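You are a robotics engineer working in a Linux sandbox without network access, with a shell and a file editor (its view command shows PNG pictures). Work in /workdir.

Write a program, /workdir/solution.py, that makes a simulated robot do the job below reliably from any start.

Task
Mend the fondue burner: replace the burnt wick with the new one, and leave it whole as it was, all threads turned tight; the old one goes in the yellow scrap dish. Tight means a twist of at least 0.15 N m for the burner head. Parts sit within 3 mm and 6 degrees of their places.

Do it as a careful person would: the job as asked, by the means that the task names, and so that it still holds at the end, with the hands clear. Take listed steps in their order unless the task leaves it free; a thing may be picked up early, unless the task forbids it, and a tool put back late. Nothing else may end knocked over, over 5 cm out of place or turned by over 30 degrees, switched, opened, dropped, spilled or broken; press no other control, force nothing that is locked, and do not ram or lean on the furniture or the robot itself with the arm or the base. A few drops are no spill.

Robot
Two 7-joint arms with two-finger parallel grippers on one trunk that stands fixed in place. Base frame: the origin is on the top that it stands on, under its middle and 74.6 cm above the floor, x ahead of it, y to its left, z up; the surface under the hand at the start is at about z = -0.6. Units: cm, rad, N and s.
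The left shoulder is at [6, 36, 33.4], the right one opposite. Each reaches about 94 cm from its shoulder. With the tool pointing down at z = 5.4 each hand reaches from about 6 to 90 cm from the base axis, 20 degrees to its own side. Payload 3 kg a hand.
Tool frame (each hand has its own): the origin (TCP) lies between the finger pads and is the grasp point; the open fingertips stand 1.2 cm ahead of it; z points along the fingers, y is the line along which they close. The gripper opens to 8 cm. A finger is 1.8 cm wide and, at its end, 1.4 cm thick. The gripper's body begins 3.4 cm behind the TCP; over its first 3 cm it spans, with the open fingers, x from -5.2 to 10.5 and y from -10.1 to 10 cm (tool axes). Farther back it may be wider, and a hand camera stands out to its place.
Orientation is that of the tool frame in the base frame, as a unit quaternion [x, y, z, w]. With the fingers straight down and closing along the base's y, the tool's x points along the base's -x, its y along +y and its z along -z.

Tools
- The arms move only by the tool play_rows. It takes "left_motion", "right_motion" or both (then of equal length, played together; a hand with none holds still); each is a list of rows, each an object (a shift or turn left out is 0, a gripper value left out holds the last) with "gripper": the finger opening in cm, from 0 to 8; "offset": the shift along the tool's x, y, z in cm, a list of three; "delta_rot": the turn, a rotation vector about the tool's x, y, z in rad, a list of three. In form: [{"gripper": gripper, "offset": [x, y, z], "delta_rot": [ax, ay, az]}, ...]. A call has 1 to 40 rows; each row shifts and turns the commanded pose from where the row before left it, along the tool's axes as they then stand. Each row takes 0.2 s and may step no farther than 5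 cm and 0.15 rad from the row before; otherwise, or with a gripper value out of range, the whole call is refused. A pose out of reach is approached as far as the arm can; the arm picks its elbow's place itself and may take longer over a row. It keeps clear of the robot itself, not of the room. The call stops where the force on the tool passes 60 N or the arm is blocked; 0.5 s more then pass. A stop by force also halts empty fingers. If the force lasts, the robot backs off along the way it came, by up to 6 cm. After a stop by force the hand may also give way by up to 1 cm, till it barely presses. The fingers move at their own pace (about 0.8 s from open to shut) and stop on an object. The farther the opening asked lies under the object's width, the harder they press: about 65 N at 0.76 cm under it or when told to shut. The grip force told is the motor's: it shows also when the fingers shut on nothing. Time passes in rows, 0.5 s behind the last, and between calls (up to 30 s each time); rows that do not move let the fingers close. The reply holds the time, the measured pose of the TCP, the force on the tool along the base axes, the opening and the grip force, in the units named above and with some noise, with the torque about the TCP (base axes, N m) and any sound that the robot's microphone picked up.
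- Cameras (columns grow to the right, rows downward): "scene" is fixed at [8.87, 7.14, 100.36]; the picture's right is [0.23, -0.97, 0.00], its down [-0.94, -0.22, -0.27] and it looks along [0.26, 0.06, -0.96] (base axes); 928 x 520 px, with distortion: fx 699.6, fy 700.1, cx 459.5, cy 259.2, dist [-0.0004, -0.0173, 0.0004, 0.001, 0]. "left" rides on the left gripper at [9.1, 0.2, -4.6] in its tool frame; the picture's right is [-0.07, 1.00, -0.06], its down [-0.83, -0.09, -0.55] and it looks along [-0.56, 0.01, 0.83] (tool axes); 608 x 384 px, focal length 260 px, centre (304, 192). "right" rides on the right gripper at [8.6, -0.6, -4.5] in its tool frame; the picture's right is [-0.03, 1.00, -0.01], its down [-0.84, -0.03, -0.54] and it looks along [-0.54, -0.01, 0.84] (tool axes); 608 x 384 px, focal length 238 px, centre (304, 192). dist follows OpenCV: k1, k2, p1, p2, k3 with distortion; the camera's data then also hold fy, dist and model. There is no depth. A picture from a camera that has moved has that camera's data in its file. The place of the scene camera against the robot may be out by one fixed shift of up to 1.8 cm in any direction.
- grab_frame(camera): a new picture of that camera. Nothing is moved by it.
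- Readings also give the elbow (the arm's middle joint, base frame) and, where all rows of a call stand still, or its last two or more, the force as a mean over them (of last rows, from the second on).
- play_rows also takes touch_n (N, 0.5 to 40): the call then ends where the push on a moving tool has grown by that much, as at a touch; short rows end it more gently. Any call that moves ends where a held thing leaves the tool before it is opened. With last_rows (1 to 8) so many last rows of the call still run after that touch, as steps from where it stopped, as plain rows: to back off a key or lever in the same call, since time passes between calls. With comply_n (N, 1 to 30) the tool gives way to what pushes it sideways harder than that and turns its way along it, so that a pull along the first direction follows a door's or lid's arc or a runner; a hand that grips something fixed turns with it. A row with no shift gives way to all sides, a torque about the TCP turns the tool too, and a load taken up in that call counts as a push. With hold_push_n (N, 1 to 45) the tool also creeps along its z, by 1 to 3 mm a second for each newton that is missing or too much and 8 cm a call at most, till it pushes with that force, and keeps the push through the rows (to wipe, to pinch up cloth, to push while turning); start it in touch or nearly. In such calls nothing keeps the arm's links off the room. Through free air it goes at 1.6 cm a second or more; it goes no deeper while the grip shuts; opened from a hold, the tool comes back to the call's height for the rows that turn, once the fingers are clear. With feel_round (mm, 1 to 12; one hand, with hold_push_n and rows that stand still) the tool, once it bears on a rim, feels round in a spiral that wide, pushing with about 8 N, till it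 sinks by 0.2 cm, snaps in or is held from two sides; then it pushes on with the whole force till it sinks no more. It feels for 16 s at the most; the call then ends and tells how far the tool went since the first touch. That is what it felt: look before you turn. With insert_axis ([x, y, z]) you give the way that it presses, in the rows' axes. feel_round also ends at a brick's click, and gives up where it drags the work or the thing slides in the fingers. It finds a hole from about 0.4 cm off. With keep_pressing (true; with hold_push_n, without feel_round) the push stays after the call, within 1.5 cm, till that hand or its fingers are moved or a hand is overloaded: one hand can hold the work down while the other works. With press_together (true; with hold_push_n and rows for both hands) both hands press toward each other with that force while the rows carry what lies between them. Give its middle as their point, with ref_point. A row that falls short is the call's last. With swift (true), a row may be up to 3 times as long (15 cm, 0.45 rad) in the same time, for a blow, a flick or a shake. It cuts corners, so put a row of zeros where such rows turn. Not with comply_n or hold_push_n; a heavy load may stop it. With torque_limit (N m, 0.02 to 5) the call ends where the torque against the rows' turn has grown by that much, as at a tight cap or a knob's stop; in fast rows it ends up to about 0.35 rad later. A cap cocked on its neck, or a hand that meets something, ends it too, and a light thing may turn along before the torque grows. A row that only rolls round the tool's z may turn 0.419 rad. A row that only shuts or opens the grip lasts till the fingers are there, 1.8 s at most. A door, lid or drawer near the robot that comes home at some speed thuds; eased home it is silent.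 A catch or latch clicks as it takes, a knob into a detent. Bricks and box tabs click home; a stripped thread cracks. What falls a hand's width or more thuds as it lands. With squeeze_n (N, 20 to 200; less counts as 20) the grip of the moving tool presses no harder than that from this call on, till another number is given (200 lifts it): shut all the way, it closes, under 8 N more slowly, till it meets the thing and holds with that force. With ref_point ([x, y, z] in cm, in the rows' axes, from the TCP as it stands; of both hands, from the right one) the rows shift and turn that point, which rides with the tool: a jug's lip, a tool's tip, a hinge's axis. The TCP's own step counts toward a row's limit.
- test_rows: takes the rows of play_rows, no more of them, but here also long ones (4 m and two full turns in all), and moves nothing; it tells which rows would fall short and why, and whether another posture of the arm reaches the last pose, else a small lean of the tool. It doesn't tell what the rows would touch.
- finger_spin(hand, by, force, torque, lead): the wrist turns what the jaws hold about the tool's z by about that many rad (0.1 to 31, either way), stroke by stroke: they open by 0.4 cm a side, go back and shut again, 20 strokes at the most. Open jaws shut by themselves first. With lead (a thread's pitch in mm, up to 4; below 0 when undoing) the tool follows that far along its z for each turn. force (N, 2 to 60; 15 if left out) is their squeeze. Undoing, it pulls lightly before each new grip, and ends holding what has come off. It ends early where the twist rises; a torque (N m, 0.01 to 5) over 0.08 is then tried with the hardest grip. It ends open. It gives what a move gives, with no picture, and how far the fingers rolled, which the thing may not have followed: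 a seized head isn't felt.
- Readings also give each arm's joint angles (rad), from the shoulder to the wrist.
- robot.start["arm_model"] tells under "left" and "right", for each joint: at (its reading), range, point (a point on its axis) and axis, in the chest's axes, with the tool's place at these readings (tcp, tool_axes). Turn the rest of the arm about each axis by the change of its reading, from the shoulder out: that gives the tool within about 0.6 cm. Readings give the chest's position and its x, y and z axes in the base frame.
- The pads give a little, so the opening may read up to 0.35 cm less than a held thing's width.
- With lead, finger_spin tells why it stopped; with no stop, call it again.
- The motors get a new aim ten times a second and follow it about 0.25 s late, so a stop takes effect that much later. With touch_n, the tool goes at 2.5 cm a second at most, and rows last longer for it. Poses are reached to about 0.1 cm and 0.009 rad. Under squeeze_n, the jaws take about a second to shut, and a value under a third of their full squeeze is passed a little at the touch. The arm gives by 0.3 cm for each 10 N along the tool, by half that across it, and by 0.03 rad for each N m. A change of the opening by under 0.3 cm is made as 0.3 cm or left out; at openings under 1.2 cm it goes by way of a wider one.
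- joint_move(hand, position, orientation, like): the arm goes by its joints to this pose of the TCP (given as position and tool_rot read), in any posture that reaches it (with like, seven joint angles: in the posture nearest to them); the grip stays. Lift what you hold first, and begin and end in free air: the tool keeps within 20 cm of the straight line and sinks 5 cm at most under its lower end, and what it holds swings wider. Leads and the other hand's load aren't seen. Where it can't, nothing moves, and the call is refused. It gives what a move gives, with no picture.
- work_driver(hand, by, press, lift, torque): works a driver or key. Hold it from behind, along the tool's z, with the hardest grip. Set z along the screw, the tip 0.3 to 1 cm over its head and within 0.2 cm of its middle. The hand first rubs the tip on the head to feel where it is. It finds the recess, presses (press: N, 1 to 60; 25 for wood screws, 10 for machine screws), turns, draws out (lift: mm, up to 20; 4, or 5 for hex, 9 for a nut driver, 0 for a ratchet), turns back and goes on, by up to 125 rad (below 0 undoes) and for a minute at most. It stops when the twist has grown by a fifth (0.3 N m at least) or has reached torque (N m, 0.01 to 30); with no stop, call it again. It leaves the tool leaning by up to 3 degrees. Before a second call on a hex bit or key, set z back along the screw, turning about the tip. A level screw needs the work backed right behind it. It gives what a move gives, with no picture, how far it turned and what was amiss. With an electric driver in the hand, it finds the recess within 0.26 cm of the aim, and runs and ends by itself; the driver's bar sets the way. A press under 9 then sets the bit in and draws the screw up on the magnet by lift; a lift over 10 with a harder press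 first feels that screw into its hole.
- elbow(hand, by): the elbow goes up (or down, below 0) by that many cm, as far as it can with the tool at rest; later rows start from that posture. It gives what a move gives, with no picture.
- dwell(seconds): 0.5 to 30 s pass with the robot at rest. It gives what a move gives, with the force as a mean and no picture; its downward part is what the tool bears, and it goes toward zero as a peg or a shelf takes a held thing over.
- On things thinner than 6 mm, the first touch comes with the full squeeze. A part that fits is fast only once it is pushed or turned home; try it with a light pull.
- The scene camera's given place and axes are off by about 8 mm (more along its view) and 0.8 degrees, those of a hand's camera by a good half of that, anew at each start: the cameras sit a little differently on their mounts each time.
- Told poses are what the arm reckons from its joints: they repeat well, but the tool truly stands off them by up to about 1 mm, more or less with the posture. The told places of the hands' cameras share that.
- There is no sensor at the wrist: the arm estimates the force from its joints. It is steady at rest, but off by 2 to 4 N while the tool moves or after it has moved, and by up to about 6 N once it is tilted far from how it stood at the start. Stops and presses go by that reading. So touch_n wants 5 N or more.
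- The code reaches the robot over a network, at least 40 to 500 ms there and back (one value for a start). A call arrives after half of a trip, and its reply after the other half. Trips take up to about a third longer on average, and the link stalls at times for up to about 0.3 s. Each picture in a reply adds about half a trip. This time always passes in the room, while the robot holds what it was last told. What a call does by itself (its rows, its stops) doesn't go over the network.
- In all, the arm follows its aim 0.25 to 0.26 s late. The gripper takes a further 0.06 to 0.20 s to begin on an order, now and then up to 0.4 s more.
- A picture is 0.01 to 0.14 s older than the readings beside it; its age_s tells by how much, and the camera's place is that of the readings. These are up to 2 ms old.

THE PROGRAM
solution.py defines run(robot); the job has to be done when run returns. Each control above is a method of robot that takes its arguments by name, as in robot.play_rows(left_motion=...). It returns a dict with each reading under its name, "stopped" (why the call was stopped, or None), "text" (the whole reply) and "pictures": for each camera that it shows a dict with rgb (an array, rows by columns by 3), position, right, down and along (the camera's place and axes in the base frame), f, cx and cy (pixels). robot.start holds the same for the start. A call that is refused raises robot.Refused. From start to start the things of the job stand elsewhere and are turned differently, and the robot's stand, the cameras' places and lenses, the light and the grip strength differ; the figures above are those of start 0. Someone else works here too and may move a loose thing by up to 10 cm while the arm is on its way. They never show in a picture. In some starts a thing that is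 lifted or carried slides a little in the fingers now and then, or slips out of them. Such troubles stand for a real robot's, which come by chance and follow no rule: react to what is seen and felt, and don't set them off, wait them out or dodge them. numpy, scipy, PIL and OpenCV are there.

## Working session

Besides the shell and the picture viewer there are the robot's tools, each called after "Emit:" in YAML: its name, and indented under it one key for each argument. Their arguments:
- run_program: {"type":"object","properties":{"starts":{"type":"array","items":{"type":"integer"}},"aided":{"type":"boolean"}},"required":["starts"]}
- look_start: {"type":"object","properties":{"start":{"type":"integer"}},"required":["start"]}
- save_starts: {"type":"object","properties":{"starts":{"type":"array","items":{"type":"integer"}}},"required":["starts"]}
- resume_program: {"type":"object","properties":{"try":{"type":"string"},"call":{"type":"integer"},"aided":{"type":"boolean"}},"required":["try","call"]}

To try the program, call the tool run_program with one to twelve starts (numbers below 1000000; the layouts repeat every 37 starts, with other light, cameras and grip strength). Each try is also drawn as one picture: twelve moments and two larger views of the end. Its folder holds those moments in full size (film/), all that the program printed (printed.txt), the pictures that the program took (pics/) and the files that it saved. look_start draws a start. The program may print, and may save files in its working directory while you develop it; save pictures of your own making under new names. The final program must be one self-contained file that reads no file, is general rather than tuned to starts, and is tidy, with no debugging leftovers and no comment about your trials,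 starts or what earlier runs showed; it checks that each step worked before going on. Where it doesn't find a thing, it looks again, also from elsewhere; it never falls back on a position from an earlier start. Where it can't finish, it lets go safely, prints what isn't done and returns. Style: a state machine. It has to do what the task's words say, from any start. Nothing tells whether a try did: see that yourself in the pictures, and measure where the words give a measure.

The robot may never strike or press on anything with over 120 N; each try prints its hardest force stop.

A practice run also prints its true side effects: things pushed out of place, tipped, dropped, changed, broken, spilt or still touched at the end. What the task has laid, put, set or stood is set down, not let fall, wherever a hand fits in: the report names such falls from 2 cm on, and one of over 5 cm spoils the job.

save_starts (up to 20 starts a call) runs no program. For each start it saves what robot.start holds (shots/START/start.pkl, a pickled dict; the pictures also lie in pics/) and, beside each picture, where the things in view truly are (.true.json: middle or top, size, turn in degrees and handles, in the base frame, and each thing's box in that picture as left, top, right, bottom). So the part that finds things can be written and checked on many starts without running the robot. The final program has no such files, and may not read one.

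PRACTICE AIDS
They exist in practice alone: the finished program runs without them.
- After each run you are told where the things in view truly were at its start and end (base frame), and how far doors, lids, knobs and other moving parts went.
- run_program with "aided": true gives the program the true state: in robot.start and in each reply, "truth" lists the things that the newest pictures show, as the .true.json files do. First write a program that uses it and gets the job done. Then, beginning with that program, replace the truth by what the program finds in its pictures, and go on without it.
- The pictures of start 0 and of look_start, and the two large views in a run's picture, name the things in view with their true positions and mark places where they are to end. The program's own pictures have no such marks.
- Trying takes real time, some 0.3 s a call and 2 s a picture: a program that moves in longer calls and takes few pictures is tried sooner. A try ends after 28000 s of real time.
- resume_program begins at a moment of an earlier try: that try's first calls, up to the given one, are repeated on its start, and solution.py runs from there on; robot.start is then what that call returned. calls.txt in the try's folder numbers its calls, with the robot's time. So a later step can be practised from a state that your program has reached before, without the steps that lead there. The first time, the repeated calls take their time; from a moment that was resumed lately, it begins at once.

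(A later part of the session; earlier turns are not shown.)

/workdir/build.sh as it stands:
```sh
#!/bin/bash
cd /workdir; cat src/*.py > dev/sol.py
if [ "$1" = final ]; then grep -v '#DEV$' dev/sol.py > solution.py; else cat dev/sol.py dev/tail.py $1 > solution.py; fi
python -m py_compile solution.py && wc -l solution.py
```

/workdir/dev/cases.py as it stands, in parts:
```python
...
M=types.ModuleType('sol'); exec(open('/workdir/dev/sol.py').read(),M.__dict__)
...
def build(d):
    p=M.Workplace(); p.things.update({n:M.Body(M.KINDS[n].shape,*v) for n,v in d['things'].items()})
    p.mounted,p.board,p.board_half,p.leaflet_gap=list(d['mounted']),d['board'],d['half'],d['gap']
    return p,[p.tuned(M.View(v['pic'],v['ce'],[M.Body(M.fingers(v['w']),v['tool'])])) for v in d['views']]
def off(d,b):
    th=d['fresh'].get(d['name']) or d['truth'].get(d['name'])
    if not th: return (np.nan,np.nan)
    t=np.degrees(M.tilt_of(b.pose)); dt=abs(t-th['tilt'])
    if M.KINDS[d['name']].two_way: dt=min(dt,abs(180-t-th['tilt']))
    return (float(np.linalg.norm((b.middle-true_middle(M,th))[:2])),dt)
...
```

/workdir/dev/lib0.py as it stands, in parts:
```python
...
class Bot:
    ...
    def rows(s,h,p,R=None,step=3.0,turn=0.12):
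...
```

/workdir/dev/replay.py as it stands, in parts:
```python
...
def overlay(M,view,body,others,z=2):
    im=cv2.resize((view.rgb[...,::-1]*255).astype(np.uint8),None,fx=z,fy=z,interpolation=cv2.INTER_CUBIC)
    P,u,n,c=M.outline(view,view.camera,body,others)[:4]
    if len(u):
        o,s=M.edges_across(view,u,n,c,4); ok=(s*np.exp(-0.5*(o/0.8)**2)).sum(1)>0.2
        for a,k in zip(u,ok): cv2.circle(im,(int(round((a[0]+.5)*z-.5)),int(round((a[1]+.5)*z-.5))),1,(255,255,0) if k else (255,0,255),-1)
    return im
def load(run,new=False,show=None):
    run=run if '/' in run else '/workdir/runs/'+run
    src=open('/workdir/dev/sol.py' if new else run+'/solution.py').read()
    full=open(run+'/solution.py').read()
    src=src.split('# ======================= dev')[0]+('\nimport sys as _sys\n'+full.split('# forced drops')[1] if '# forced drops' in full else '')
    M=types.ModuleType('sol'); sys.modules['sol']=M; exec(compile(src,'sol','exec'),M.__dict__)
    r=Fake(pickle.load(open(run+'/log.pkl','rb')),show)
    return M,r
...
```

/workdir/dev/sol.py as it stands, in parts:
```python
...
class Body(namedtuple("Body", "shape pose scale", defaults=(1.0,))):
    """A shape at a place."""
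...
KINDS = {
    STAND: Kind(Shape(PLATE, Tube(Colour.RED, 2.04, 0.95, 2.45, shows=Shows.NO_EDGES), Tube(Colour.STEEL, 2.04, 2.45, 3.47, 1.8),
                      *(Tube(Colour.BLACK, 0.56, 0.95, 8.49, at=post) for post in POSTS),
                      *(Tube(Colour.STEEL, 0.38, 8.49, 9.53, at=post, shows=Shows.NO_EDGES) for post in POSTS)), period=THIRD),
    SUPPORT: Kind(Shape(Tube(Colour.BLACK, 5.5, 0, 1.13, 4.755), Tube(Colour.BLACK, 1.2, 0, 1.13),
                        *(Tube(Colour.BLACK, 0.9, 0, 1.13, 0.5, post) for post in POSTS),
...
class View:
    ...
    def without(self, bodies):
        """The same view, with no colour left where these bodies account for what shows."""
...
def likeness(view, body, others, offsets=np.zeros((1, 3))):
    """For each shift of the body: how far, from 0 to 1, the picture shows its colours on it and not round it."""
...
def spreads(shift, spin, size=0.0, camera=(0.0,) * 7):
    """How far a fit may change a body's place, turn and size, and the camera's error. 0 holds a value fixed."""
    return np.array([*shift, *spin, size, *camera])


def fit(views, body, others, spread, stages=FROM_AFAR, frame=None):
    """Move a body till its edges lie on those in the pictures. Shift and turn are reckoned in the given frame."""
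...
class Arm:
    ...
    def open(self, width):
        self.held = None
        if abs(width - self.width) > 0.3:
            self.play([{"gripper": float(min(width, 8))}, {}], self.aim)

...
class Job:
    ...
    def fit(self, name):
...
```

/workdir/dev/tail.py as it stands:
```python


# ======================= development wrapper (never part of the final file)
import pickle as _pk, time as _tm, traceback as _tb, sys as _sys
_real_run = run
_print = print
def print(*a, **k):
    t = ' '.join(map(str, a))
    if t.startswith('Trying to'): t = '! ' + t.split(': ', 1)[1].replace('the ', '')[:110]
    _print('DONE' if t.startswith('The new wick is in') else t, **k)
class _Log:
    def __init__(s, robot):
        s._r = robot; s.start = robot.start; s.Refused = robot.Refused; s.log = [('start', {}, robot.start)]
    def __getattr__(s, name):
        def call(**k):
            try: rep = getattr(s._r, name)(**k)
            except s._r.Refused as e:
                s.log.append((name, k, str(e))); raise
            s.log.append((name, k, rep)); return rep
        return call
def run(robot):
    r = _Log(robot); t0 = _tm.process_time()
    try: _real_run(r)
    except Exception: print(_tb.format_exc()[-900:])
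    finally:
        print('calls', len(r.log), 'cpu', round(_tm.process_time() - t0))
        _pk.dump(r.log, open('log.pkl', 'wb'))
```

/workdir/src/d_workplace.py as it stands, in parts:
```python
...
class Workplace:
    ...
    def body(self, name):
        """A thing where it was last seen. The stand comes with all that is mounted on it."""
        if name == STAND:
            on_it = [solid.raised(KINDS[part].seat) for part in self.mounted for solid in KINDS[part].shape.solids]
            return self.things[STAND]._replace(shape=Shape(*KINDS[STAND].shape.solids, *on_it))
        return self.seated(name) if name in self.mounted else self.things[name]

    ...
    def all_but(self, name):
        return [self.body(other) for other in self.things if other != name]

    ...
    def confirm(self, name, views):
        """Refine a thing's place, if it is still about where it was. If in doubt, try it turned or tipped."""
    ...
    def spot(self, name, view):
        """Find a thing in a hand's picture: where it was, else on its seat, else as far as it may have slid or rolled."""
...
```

Emit:
run_program:
  starts: [102,103,104,105,106,107,108,109,110,111,112,113]

```text
start 102: the program ran to its end; ended at 810 s after 460 calls; force stops 0; side effects: none; picture: runs/037_start102/film.png
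truly, at the start (base frame, cm): new wick middle [22.6, 26.9, 2.0], turned -15.0 degrees; snuffer middle [34.8, 7.7, 7.5], turned -82.0 degrees; pot support middle [35.9, 7.8, 9.8], turned -82.0 degrees; burner head middle [34.8, 7.7, 5.0], turned -82.0 degrees; yellow scrap dish top [34.3, 30.7, 0.9], turned -77.0 degrees; fondue burner leaflet middle [61.0, 22.7, 12.6], turned -85.0 degrees; scrap dish middle [34.3, 30.7, 1.6], turned 103.0 degrees; burner stand middle [34.8, 7.7, 5.4], turned -82.0 degrees
truly, at the end (base frame, cm): snuffer middle [34.9, 7.7, 7.5], turned -82.0 degrees; pot support middle [36.0, 7.8, 9.8], turned -82.0 degrees; burner head middle [34.9, 7.6, 5.0], turned -107.0 degrees; burnt wick middle [34.3, 30.8, 2.4], turned -70.0 degrees; yellow scrap dish top [34.3, 30.7, 0.9], turned -77.0 degrees
! right hand did not get to where it was sent: out of reach.
! burner head does not come free.
tight 27 0.01 40 52 45 62 57 63
DONE
calls 461 cpu 47

start 103: the program ran to its end; ended at 825 s after 459 calls; force stops 0; side effects: none; picture: runs/037_start103/film.png
truly, at the start (base frame, cm): new wick middle [26.2, 19.7, 2.1], turned -54.0 degrees; snuffer middle [31.7, 2.1, 7.6], turned -104.0 degrees; pot support middle [32.8, 1.8, 10.0], turned -104.0 degrees; burner head middle [31.7, 2.1, 5.1], turned -104.0 degrees; yellow scrap dish top [38.7, 25.9, 1.0], turned -99.0 degrees; fondue burner leaflet middle [61.0, 7.1, 12.7], turned -101.0 degrees; scrap dish middle [38.7, 25.9, 1.6], turned 81.0 degrees; burner stand middle [31.7, 2.1, 5.5], turned -104.0 degrees
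truly, at the end (base frame, cm): snuffer middle [31.7, 2.1, 7.6], turned -74.0 degrees; pot support middle [32.8, 1.8, 10.0], turned -104.0 degrees; burner head middle [31.7, 2.1, 5.1], turned 65.0 degrees; burnt wick middle [38.7, 25.9, 2.5], turned -90.0 degrees; yellow scrap dish top [38.7, 25.9, 1.0], turned -99.0 degrees
tight 33 -0.03 16 22 29 49 50 62
DONE
calls 460 cpu 64

start 104: the program ran to its end; ended at 873 s after 450 calls; force stops 0; side effects: none; picture: runs/037_start104/film.png
truly, at the start (base frame, cm): new wick middle [18.1, 21.8, 0.8], turned 67.0 degrees; snuffer middle [35.5, 5.6, 7.5], turned -84.0 degrees; pot support middle [36.7, 5.7, 9.9], turned -84.0 degrees; burner head middle [35.5, 5.6, 5.0], turned -84.0 degrees; yellow scrap dish top [35.2, 28.5, 0.9], turned -84.0 degrees; fondue burner leaflet middle [62.7, 20.3, 12.6], turned -84.0 degrees; scrap dish middle [35.2, 28.5, 1.5], turned 96.0 degrees; burner stand middle [35.5, 5.6, 5.4], turned -84.0 degrees; green work board middle [35.5, 5.6, -0.1], turned -84.0 degrees
truly, at the end (base frame, cm): snuffer middle [35.7, 5.7, 7.5], turned -84.0 degrees; pot support middle [36.8, 5.8, 9.9], turned -84.0 degrees; burner head middle [35.7, 5.7, 5.0], turned 117.0 degrees; burnt wick middle [35.5, 28.3, 2.3], turned -73.0 degrees; yellow scrap dish top [35.2, 28.5, 0.9], turned -84.0 degrees
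! new wick is no longer where it was.
tight 35 -0.02 19 17 32 34 54 65
DONE
calls 451 cpu 90

start 105: the program ran to its end; ended at 990 s after 521 calls; force stops 0; side effects: none; picture: runs/037_start105/film.png
truly, at the start (base frame, cm): new wick middle [22.2, 19.5, 0.4], turned -15.0 degrees; snuffer middle [32.7, -1.4, 6.8], turned -104.0 degrees; pot support middle [33.8, -1.6, 9.0], turned -104.0 degrees; burner head middle [32.7, -1.4, 4.4], turned -104.0 degrees; yellow scrap dish top [40.7, 20.4, 0.5], turned -105.0 degrees; fondue burner leaflet middle [61.4, 2.8, 12.3], turned -103.0 degrees; scrap dish middle [40.7, 20.4, 1.2], turned 75.0 degrees; burner stand middle [32.7, -1.4, 4.8], turned -104.0 degrees; green work board middle [32.7, -1.4, -0.4], turned -104.0 degrees
truly, at the end (base frame, cm): snuffer middle [32.8, -1.4, 6.8], turned -94.0 degrees; pot support middle [32.1, -2.2, 9.0], turned 136.0 degrees; burner head middle [32.8, -1.4, 4.4], turned -44.0 degrees; burnt wick middle [40.9, 20.1, 1.9], turned -90.0 degrees; yellow scrap dish top [40.7, 20.5, 0.5], turned -105.0 degrees
! burner stand is nowhere to be seen.
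tight 21 0.04 11 50 55 54 53 69
! burner is no longer where it was.
! burner is no longer where it was.
! burner is no longer where it was.
! burner is no longer where it was.
! pot support does not sit right.
DONE
calls 522 cpu 123

start 106: the program ran to its end; ended at 910 s after 459 calls; force stops 0; side effects: none; picture: runs/037_start106/film.png
truly, at the start (base frame, cm): new wick middle [23.8, 22.7, 1.7], turned -39.0 degrees; snuffer middle [31.9, 2.4, 7.1], turned -101.0 degrees; pot support middle [33.0, 2.2, 9.4], turned -101.0 degrees; burner head middle [31.9, 2.4, 4.6], turned -101.0 degrees; yellow scrap dish top [39.7, 23.4, 0.6], turned -133.0 degrees; scrap dish middle [39.7, 23.4, 1.3], turned 47.0 degrees; fondue burner leaflet middle [61.6, 11.6, 12.4], turned -105.0 degrees
truly, at the end (base frame, cm): snuffer middle [31.8, 2.8, 7.1], turned -125.0 degrees; pot support middle [32.8, 2.2, 9.4], turned -116.0 degrees; burner head middle [31.8, 2.8, 4.6], turned 94.0 degrees; burnt wick middle [39.6, 23.9, 2.1], turned -50.0 degrees; yellow scrap dish top [39.7, 23.4, 0.6], turned -133.0 degrees
! pot support slipped out of fingers.
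tight 31 0.02 53 54 60 61 59 75
DONE
calls 460 cpu 79

start 107: the program ran to its end; ended at 775 s after 469 calls; force stops 0; side effects: none; picture: runs/037_start107/film.png
truly, at the start (base frame, cm): new wick middle [12.9, 23.3, 0.5], turned -143.0 degrees; snuffer middle [24.6, 4.6, 6.9], turned -103.0 degrees; pot support middle [25.6, 4.3, 9.2], turned -103.0 degrees; burner head middle [24.6, 4.6, 4.5], turned -103.0 degrees; yellow scrap dish top [31.2, 27.6, 0.7], turned -99.0 degrees; fondue burner leaflet middle [53.1, 7.1, 12.4], turned -98.0 degrees; scrap dish middle [31.2, 27.6, 1.3], turned 81.0 degrees; burner stand middle [24.6, 4.6, 4.9], turned -103.0 degrees; green work board middle [24.6, 4.6, -0.3], turned -103.0 degrees
truly, at the end (base frame, cm): snuffer middle [24.7, 4.5, 6.9], turned -93.0 degrees; pot support middle [25.8, 4.2, 9.2], turned -103.0 degrees; burner head middle [24.7, 4.5, 4.5], turned 36.0 degrees; burnt wick middle [31.3, 27.7, 2.1], turned -90.0 degrees; yellow scrap dish top [31.2, 27.6, 0.7], turned -99.0 degrees
tight 28 -0.03 19 31 27 33 47 67
DONE
calls 470 cpu 70

start 108: the program ran to its end; ended at 897 s after 569 calls; force stops 0; side effects: none; picture: runs/037_start108/film.png
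truly, at the start (base frame, cm): new wick middle [24.1, 19.4, 2.3], turned -136.0 degrees; snuffer middle [33.9, -1.3, 7.5], turned -96.0 degrees; pot support middle [35.0, -1.4, 9.7], turned -96.0 degrees; burner head middle [33.9, -1.3, 5.1], turned -96.0 degrees; yellow scrap dish top [39.5, 19.8, 1.2], turned 81.0 degrees; fondue burner leaflet middle [61.7, 5.2, 13.0], turned -101.0 degrees; scrap dish middle [39.5, 19.8, 1.9], turned -99.0 degrees; burner stand middle [33.9, -1.3, 5.5], turned -96.0 degrees; green work board middle [33.9, -1.3, 0.3], turned -96.0 degrees
truly, at the end (base frame, cm): snuffer middle [34.0, -1.2, 7.5], turned -35.0 degrees; pot support middle [35.0, -1.3, 9.7], turned -96.0 degrees; burner head middle [33.9, -1.2, 5.1], turned 4.0 degrees; burnt wick middle [39.5, 19.8, 2.6], turned -30.0 degrees; yellow scrap dish top [39.5, 19.8, 1.2], turned 81.0 degrees
! pot support slipped out of fingers.
tight 130 0.05 -5 -9 -8 -3 -7 -11
! snuffer slipped out of fingers.
DONE
calls 570 cpu 68

start 109: the program ran to its end; ended at 1420 s after 566 calls; force stops 0; side effects: none; picture: runs/037_start109/film.png
truly, at the start (base frame, cm): new wick middle [28.5, 22.0, 2.1], turned -27.0 degrees; snuffer middle [33.4, 0.2, 7.6], turned -104.0 degrees; pot support middle [34.5, -0.1, 10.0], turned -104.0 degrees; burner head middle [33.4, 0.2, 5.1], turned -104.0 degrees; yellow scrap dish top [40.8, 24.1, 1.0], turned -97.0 degrees; fondue burner leaflet middle [64.2, 8.4, 12.8], turned -105.0 degrees; scrap dish middle [40.8, 24.1, 1.7], turned 83.0 degrees
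truly, at the end (base frame, cm): new wick middle [28.6, 22.0, 2.1], turned -27.0 degrees; snuffer middle [22.1, -8.6, 2.0], turned -70.0 degrees; pot support middle [32.1, -23.1, 1.3], turned -90.0 degrees; burner head middle [33.4, 0.2, 5.5], turned 171.0 degrees; burnt wick middle [33.4, 0.2, 4.1], turned -104.0 degrees; yellow scrap dish top [40.8, 24.1, 1.0], turned -97.0 degrees
! burner head does not come free.
! burner head is no longer where it was.
! burner head is nowhere to be seen.
! burner head is nowhere to be seen.
! burner head is nowhere to be seen.
! burner head is nowhere to be seen.
! burner head is nowhere to be seen.
! burner head is nowhere to be seen.
! burner head is nowhere to be seen.
! burner head is no longer where it was.
Not done: unscrew the burner head; put the burnt wick in the scrap dish; put the new wick in; screw the burner head on; tighten the burner head; turn the stand back to how it stood; put the snuffer back; put the pot support back; look the work over; take the hands away.
calls 567 cpu 368

start 110: the program ran to its end; ended at 1099 s after 509 calls; force stops 0; side effects: none; picture: runs/037_start110/film.png
truly, at the start (base frame, cm): new wick middle [20.2, 23.6, 1.7], turned 118.0 degrees; snuffer middle [34.2, 6.1, 7.0], turned -85.0 degrees; pot support middle [35.3, 6.2, 9.3], turned -85.0 degrees; burner head middle [34.2, 6.1, 4.6], turned -85.0 degrees; yellow scrap dish top [33.0, 29.8, 0.7], turned -70.0 degrees; fondue burner leaflet middle [60.2, 26.4, 12.4], turned -85.0 degrees; scrap dish middle [33.0, 29.8, 1.4], turned 110.0 degrees
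truly, at the end (base frame, cm): snuffer middle [34.3, 6.1, 7.0], turned -21.0 degrees; pot support middle [35.4, 6.0, 9.3], turned -91.0 degrees; burner head middle [34.3, 6.1, 4.6], turned 131.0 degrees; burnt wick middle [33.1, 29.8, 2.1], turned -70.0 degrees; yellow scrap dish top [33.0, 29.8, 0.7], turned -70.0 degrees
! burner head does not come free.
tight 50 -0.02 44 51 50 42 55 67
DONE
calls 510 cpu 55

start 111: the program ran to its end; ended at 852 s after 451 calls; force stops 0; side effects: none; picture: runs/037_start111/film.png
truly, at the start (base frame, cm): new wick middle [28.9, 20.5, 2.0], turned 20.0 degrees; snuffer middle [35.2, 0.4, 7.4], turned -93.0 degrees; pot support middle [36.3, 0.3, 9.6], turned -93.0 degrees; burner head middle [35.2, 0.4, 4.9], turned -93.0 degrees; yellow scrap dish top [40.8, 22.6, 1.0], turned -110.0 degrees; fondue burner leaflet middle [63.1, 10.9, 12.7], turned -96.0 degrees; scrap dish middle [40.8, 22.6, 1.6], turned 70.0 degrees; burner stand middle [35.2, 0.4, 5.3], turned -93.0 degrees; green work board middle [35.2, 0.4, 0.0], turned -93.0 degrees
truly, at the end (base frame, cm): snuffer middle [35.2, 0.2, 7.4], turned -53.0 degrees; pot support middle [36.4, 0.2, 9.6], turned -93.0 degrees; burner head middle [35.2, 0.2, 4.9], turned 47.0 degrees; burnt wick middle [40.9, 22.6, 2.4], turned -30.0 degrees; yellow scrap dish top [40.8, 22.6, 1.0], turned -110.0 degrees
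tight 41 -0.07 38 43 51 55 59 64
DONE
calls 452 cpu 51

start 112: the program ran to its end; ended at 1194 s after 685 calls; force stops 0; side effects: none; picture: runs/037_start112/film.png
truly, at the start (base frame, cm): new wick middle [25.1, 23.3, 1.6], turned 99.0 degrees; snuffer middle [25.9, 2.6, 7.2], turned -125.0 degrees; pot support middle [26.8, 1.9, 9.6], turned -125.0 degrees; burner head middle [25.9, 2.6, 4.7], turned -125.0 degrees; yellow scrap dish top [42.1, 19.3, 0.5], turned -140.0 degrees; fondue burner leaflet middle [56.0, -4.0, 12.3], turned -125.0 degrees; scrap dish middle [42.1, 19.3, 1.2], turned 40.0 degrees
truly, at the end (base frame, cm): snuffer middle [26.0, 2.4, 7.2], turned 43.0 degrees; pot support middle [26.9, 1.7, 9.6], turned -126.0 degrees; burner head middle [25.9, 2.5, 4.7], turned 100.0 degrees; burnt wick middle [42.1, 19.2, 2.0], turned -67.0 degrees; yellow scrap dish top [42.1, 19.3, 0.5], turned -140.0 degrees
tight 49 -0.09 45 48 51 50 60 73
! snuffer is no longer where it was.
DONE
calls 686 cpu 180

start 113: the program ran to its end; ended at 863 s after 465 calls; force stops 0; side effects: none; picture: runs/037_start113/film.png
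truly, at the start (base frame, cm): new wick middle [20.9, 17.7, 1.0], turned -131.0 degrees; snuffer middle [34.7, -2.8, 7.4], turned -96.0 degrees; pot support middle [35.8, -2.9, 9.6], turned -96.0 degrees; burner head middle [34.7, -2.8, 5.0], turned -96.0 degrees; yellow scrap dish top [38.0, 21.0, 1.1], turned -100.0 degrees; fondue burner leaflet middle [65.6, 17.6, 12.9], turned -97.0 degrees; scrap dish middle [38.0, 21.0, 1.8], turned 80.0 degrees; burner stand middle [34.7, -2.8, 5.4], turned -96.0 degrees; green work board middle [34.7, -2.8, 0.2], turned -96.0 degrees
truly, at the end (base frame, cm): snuffer middle [34.8, -2.7, 7.4], turned -9.0 degrees; pot support middle [35.9, -2.8, 9.6], turned -99.0 degrees; burner head middle [34.8, -2.7, 5.0], turned 47.0 degrees; burnt wick middle [38.1, 21.0, 2.5], turned -90.0 degrees; yellow scrap dish top [38.0, 21.0, 1.1], turned -100.0 degrees
! burner head slipped out of fingers.
tight 28 0.17 16 14 18 33 55 67
DONE
calls 466 cpu 54
```

```bash
cd /workdir; export OMP_NUM_THREADS=1 OPENBLAS_NUM_THREADS=1
(timeout 570 python dev/collect.py 037_start109 037_start102 037_start110 > /tmp/c1.txt 2>&1 &
timeout 570 python dev/collect.py 037_start105 037_start112 037_start104 037_start108 > /tmp/c2.txt 2>&1 & wait); cat /tmp/c1.txt /tmp/c2.txt
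```

```text
037_start109 61
037_start102 52
037_start110 52
037_start105 63
037_start112 64
037_start104 53
037_start108 52
```

```bash
cd /workdir && cat dev/sounds.py; python dev/sounds.py 037 | cut -c1-250; python - <<'E'
import pickle,numpy as np
L=pickle.load(open('/workdir/runs/037_start108/log.pkl','rb'))
out=[]
for i,(n,k,r) in enumerate(L):
    if n=='play_rows':
        h='left' if 'left_motion' in k else 'right'; rows=k[h+'_motion']
        if len(rows)==1 and abs(rows[0].get('delta_rot',[0,0,0])[2]-0.012)<1e-6: out.append((i,r[h+'_wrist_torque'][2],r[h+'_ft_force'][2]))
print(out[0][0],' '.join('%d'%(100*t) for _,t,_ in out)); print(' '.join('%d'%f for _,_,f in out[::5]))
E
```

```text
import pickle,sys,glob,re
for pat in sys.argv[1:]:
  for f in sorted(glob.glob('/workdir/runs/%s*/log.pkl'%pat)):
    L=pickle.load(open(f,'rb')); o=[]
    for i,(n,k,r) in enumerate(L):
        if isinstance(r,str): o.append('%d REFUSED %s'%(i,r[:80])); continue
        if n in('test_rows','start','grab_frame'): continue
        if n=='joint_move': o.append('%d jm'%i)
        for l in r['text'].split('\n'):
            if not l.startswith(('left_','right_','chest','t:','stopped','left joints','right joints','fingers rolled','strokes','stops so far')): o.append('%d %s'%(i,l[:90]))
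        if r['stopped'] and not re.search('as was asked|twist at the wrist',r['stopped']): o.append('%d %s'%(i,r['stopped'][10:90]))
    print(f.split('/')[-2],o[:8])
037_start102 ['22 right hand out of reach, approached as far as the arm can: row 8 (row 8: the arm is stretc', '23 right hand out of reach, approached as far as the arm can: row 1 (row 1: the arm is stretc']
037_start103 []
037_start104 ['260 jm']
037_start105 ['482 jm']
037_start106 ['59  row 8 (left hand): the held thing left the tool; the commanded pose is now the ', '331 jm']
037_start107 []
037_start108 ['61 heard: thud', '61  row 12 (left hand): the held thing left the tool; the commanded pose is now the', '500  row 8 (left hand): the held thing left the tool; the commanded pose is now the ']
037_start109 []
037_start110 ['346 the right tool went since the first touch: [-0.23, -0.03, -0.51]']
037_start111 []
037_start112 ['419 jm', '473 the left wrist leant on something, up to 22 N', '476 the left wrist leant on something, up to 10 N']
037_start113 ['293  row 5 (left hand): the held thing left the tool; the commanded pose is now the ', '339 jm']
347 36 38 28 36 39 39 30 40 40 41 43 47 42 48 48 48 52 48 45 40 49 66 62 62 61 60 60 48 59 53 55 51 56 56 51 53 51 48 44 49 42 42 46 37 39 38 41 45 44 53 62 68 71 73 71 72 68 74 77 79 71 75 70 72 63 63 56 63 51 56 56 50 53 43 35 34 31 26 22 23 21 25 26 27 26 27 24 15 19 22 35 35 36 38 39 44 48 52 59 66 68 70 72 66 70 62 65 60 62 56 53 36 45 45 41 39 35 37 36 35 36 32 33 28 25 26 31 27 23
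26 27 28 26 28 25 26 26 25 26 26 24 26 26 24 25 25 24 24 25 25 24 25 29 27 28
```

```bash
cd /workdir && cat > dev/spins.py <<'E'
import pickle,numpy as np,glob,sys
for pat in sys.argv[1:]:
  for f in sorted(glob.glob('/workdir/runs/%s*/log.pkl'%pat)):
    L=pickle.load(open(f,'rb')); s=f.split('/')[-2][:3]+' '+f.split('/')[-2][9:]; prev=None; d=[]; t=[]
    for i,(n,k,r) in enumerate(L):
        if isinstance(r,str) or n in('test_rows','grab_frame','start'): continue
        h=k.get('hand') or ('left' if 'left_motion' in k else 'right')
        if n=='finger_spin':
            s+=' |%s z%.2f>%.2f r%.1f %s'%(h[0],prev[h+'_position'][2],r[h+'_position'][2],r['fingers rolled'],'STOP' if r['stopped'] else '')
        if n=='dwell': d.append(r[h+'_wrist_torque'][2])
        if n=='play_rows':
            rows=k[h+'_motion']
            if len(rows)==1 and abs(rows[0].get('delta_rot',[0,0,0])[2]-0.012)<1e-6: t.append(r[h+'_wrist_torque'][2])
        prev=r
    if t: print(s,'| slack %.2f sd %.2f n %d'%(np.mean(d),np.std(d),len(t)),' '.join('%d'%(100*(x-np.mean(d))) for x in t[:60:3]))
E
python dev/spins.py 037 036 030
```

```text
037 102 |r z8.00>7.43 r11.4 STOP | slack 0.20 sd 0.04 n 26 -1 14 21 -9 16 1 11 51 56
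037 103 |l z8.06>7.51 r9.4 STOP | slack -0.19 sd 0.01 n 32 22 44 32 23 44 26 44 52 31 35 63
037 104 |r z7.87>7.56 r7.6 STOP | slack -0.03 sd 0.02 n 34 14 26 24 27 39 43 24 39 36 19 31 64
037 105 |r z7.27>6.84 r10.3 STOP | slack -0.00 sd 0.01 n 20 14 18 15 0 16 50 53
037 106 |l z7.45>7.09 r15.4  |l z7.09>6.98 r2.4 STOP | slack -0.09 sd 0.01 n 30 30 31 28 26 31 31 30 23 78 86
037 107 |l z7.30>6.94 r7.5 STOP | slack 0.00 sd 0.01 n 27 17 16 17 19 20 18 14 26 41
037 108 |r z7.93>7.49 r8.7 STOP | slack 0.34 sd 0.01 n 129 2 2 -3 7 8 14 11 32 27 14 21 23 17 15 12 4 10 34 37 40
037 110 |r z7.37>6.91 r15.5 STOP | slack 0.05 sd 0.00 n 49 5 9 14 14 16 14 15 6 49 43 44 40 39 44 27 49 66
037 111 |r z7.83>7.28 r10.0 STOP | slack -0.01 sd 0.01 n 40 9 10 7 12 17 17 19 25 33 36 32 35 50 63
037 112 |l z7.67>7.07 r9.9 STOP | slack -0.02 sd 0.00 n 48 2 15 8 -3 7 9 17 12 15 11 37 29 22 17 46 52
037 113 |l z7.79>7.35 r8.2 STOP | slack -0.07 sd 0.01 n 27 8 7 4 8 13 18 20 16 33
036 101 |l z7.69>7.27 r13.6 STOP | slack -0.02 sd 0.05 n 48 17 12 27 26 28 33 42 48 39 35 38 78 25 44 43 68
036 11 |l z7.37>7.11 r9.8 STOP | slack 0.01 sd 0.01 n 90 6 10 3 1 1 10 27 20 13 13 12 -6 9 24 34 35 36 33 41 54
036 33 |l z7.20>7.02 r16.0  |l z7.02>6.85 r9.9 STOP | slack -0.09 sd 0.00 n 42 35 40 33 33 37 38 36 31 46 46 44 29 40 73
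036 57 |l z8.22>7.88 r8.3 STOP | slack -0.28 sd 0.01 n 38 43 47 45 47 47 50 50 50 50 46 62 77 93
036 7 |l z7.75>7.28 r9.8 STOP | slack -0.04 sd 0.00 n 30 19 3 -6 1 -2 0 -7 4 1 15
030 12 |r z8.41>8.03 r10.3 STOP | slack -0.13 sd 0.00 n 29 10 12 18 15 24 30 23 29 29 55
030 21 |r z7.98>7.52 r10.3 STOP | slack 0.03 sd 0.01 n 28 10 11 15 8 6 15 8 6 29 64
030 30 |r z7.84>7.48 r7.8 STOP | slack 0.04 sd 0.04 n 57 -2 3 -4 8 7 9 12 12 18 18 43 33 43 40 42 43 41 40 43
030 32 |l z7.60>7.18 r9.1 STOP | slack 0.25 sd 0.01 n 51 -22 -21 -18 -13 -14 -13 -12 -11 -5 9 5 0 -10 -8 1 4 26
030 41 |r z7.77>7.20 r11.7 STOP | slack 0.15 sd 0.03 n 32 4 3 9 1 9 23 22 27 19 24 41
030 54 |r z7.95>7.62 r8.1 STOP | slack -0.11 sd 0.02 n 29 17 20 19 35 35 32 36 35 38 59
030 63 |l z7.34>6.92 r16.0  |l z6.92>6.82 r1.1 STOP | slack -0.01 sd 0.01 n 23 19 17 1 31 39 51 52 71
030 8 |r z7.92>7.34 r11.4 STOP | slack -0.01 sd 0.02 n 19 9 7 14 9 12 6 67
```

```bash
cd /workdir && sed -n '330,348p' runs/037_start108/calls.txt | cut -c1-100; cat > solution.py <<'E'
def run(robot):
    r = robot.grab_frame(camera="right")
    print([(t['name'], t.get('yaw'), t.get('centre')) for t in r['truth'] if 'head' in t['name'] or 'stand' in t['name']])
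E
```

```text
330 605.2 s test_rows
331 606.7 s play_rows
332 609.3 s play_rows
333 611.7 s play_rows
334 612.7 s play_rows
335 614.0 s play_rows
336 616.1 s dwell
337 618.2 s dwell
338 620.4 s dwell
339 622.5 s dwell
340 624.6 s dwell
341 626.8 s dwell
342 628.9 s dwell
343 631.0 s dwell
344 633.1 s play_rows
345 635.1 s play_rows
346 637.1 s play_rows
347 638.0 s play_rows
348 638.8 s play_rows
```

Emit:
resume_program:
  try: "037_start108"
  call: 346
  aided: true

```text
start 108: the program ran to its end; ended at 637 s after 1 calls; force stops 0; side effects: fb head is still touched; picture: runs/038_start108/film.png
truly, at the start (base frame, cm): new wick middle [24.1, 19.4, 2.3], turned -136.0 degrees; snuffer middle [33.9, -1.3, 7.5], turned -96.0 degrees; pot support middle [35.0, -1.4, 9.7], turned -96.0 degrees; burner head middle [33.9, -1.3, 5.1], turned -96.0 degrees; yellow scrap dish top [39.5, 19.8, 1.2], turned 81.0 degrees; fondue burner leaflet middle [61.7, 5.2, 13.0], turned -101.0 degrees; scrap dish middle [39.5, 19.8, 1.9], turned -99.0 degrees; burner stand middle [33.9, -1.3, 5.5], turned -96.0 degrees; green work board middle [33.9, -1.3, 0.3], turned -96.0 degrees
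truly, at the end (base frame, cm): new wick middle [33.9, -1.3, 4.1], turned -121.0 degrees; snuffer middle [24.9, -12.5, 2.2], turned -89.0 degrees; pot support middle [30.0, -25.1, 1.4], turned -170.0 degrees; burner head middle [33.9, -1.2, 5.1], turned 19.0 degrees; burnt wick middle [39.5, 19.8, 2.6], turned -30.0 degrees; yellow scrap dish top [39.5, 19.8, 1.2], turned 81.0 degrees; burner stand middle [33.9, -1.2, 5.5], turned -96.0 degrees; green work board middle [33.9, -1.3, 0.3], turned -96.0 degrees; scrap dish middle [39.5, 19.8, 1.9], turned -99.0 degrees; fondue burner leaflet middle [61.7, 5.2, 13.0], turned -101.0 degrees
[('burner head', 19.0, [33.9, -1.2, 5.1]), ('burner stand', -96.0, [33.9, -1.2, 5.5])]
```

```bash
cd /workdir && ./build.sh && cat > dev/olds.py <<'E'
import sys; sys.path.insert(0,'/workdir/dev')
from cases import *
for run in sys.argv[1:]:
    n=0
    for d in pickle.load(open('/workdir/dev/cases/%s.pkl'%run,'rb')):
        if d['old']<1.0 and n<9:
            n+=1; print(run,d['views'][-1]['call'],d['kind'],d['name'],len(d['views']),'%.2f'%d['old'],np.round(off(d,M.Body(M.KINDS[d['name']].shape,*d['oldpose'])),1))
E
python dev/olds.py 037_start109 037_start102 037_start110 037_start105 037_start112 037_start104 037_start108
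```

```text
1809 solution.py
037_start109 126 confirm burner stand 2 1.00 [nan nan]
037_start109 190 confirm burner stand 1 0.00 [nan nan]
037_start109 197 spot burner head 1 0.74 [nan nan]
037_start109 208 spot burner head 1 0.00 [nan nan]
037_start109 211 spot burner head 1 0.73 [nan nan]
037_start109 214 spot burner head 1 0.00 [nan nan]
037_start109 220 spot burner head 1 0.00 [nan nan]
037_start109 232 spot burner head 1 0.87 [nan nan]
037_start109 235 confirm burner head 2 0.00 [nan nan]
037_start105 74 spot burner stand 1 0.00 [nan nan]
037_start105 82 spot burner stand 1 0.00 [nan nan]
037_start105 85 spot burner stand 1 0.00 [nan nan]
037_start105 107 spot burner stand 1 0.00 [nan nan]
037_start105 449 spot burner stand 1 0.00 [nan nan]
037_start105 453 spot burner stand 1 0.00 [nan nan]
037_start105 457 spot burner stand 1 0.00 [nan nan]
037_start105 464 spot burner stand 1 0.00 [nan nan]
037_start105 480 confirm burner stand 2 0.00 [nan nan]
037_start112 404 spot snuffer 1 0.86 [nan nan]
037_start112 416 confirm snuffer 2 0.00 [nan nan]
037_start112 425 spot snuffer 1 0.84 [nan nan]
037_start112 433 spot snuffer 1 0.89 [nan nan]
037_start112 438 spot snuffer 1 0.87 [nan nan]
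037_start112 441 spot snuffer 1 0.57 [nan nan]
037_start112 447 spot snuffer 1 0.83 [nan nan]
037_start112 457 spot snuffer 1 0.82 [nan nan]
037_start112 468 spot snuffer 1 0.81 [nan nan]
037_start104 227 confirm new wick 2 0.00 [nan nan]
```

```bash
cd /workdir && cat > dev/case.py <<'E'
"""case.py run:call:name .. : picture of the newest code's result and the masks"""
import sys; sys.path.insert(0,'/workdir/dev')
from cases import *
ims=[]; C=M.Colour
for a in sys.argv[1:]:
    run,c,name=a.split(':')
    d=[d for d in pickle.load(open('/workdir/dev/cases/%s.pkl'%run,'rb')) if d['views'][-1]['call']==int(c) and d['name']==name][0]
    p,vs=build(d); m=p.spot(name,vs[0]) if d['kind']=='spot' else p.confirm(name,vs); v=vs[-1].without(p.all_but(name)) if d['kind']=='spot' else vs[-1]
    b=p.body(name); o=p.all_but(name)
    print(a,d['kind'],round(m,2),'edge %.2f'%M.fit([v],b,o,M.spreads((.3,.3,.1),(0,0,0)),M.FROM_NEAR).score,'like',M.likeness(v,b,o))
    k=np.zeros((384,608,3),np.uint8)
    for col,bgr in ((C.GREEN,(0,90,0)),(C.STEEL,(200,150,100)),(C.BROWN,(20,60,100)),(C.COPPER,(0,150,255)),(C.RED,(0,0,255)),(C.BLACK,(120,0,120)),(C.CREAM,(255,255,255))): k[v.masks[col]]=bgr
    ims.append(np.hstack([overlay(M,v,b,o,1),k]))
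cv2.imwrite('/workdir/pics/m.png',np.vstack(ims))
E
python dev/case.py "037_start109:190:burner stand" "037_start109:197:burner head" "037_start105:74:burner stand" "037_start112:404:snuffer"
```

```text
037_start109:190:burner stand confirm 0 edge 0.71 like [0.38]
037_start109:197:burner head spot 0.74 edge 0.58 like [0.34]
037_start105:74:burner stand spot 0 edge 0.84 like [0.21]
037_start112:404:snuffer spot 0.86 edge 0.71 like [0.44]
```

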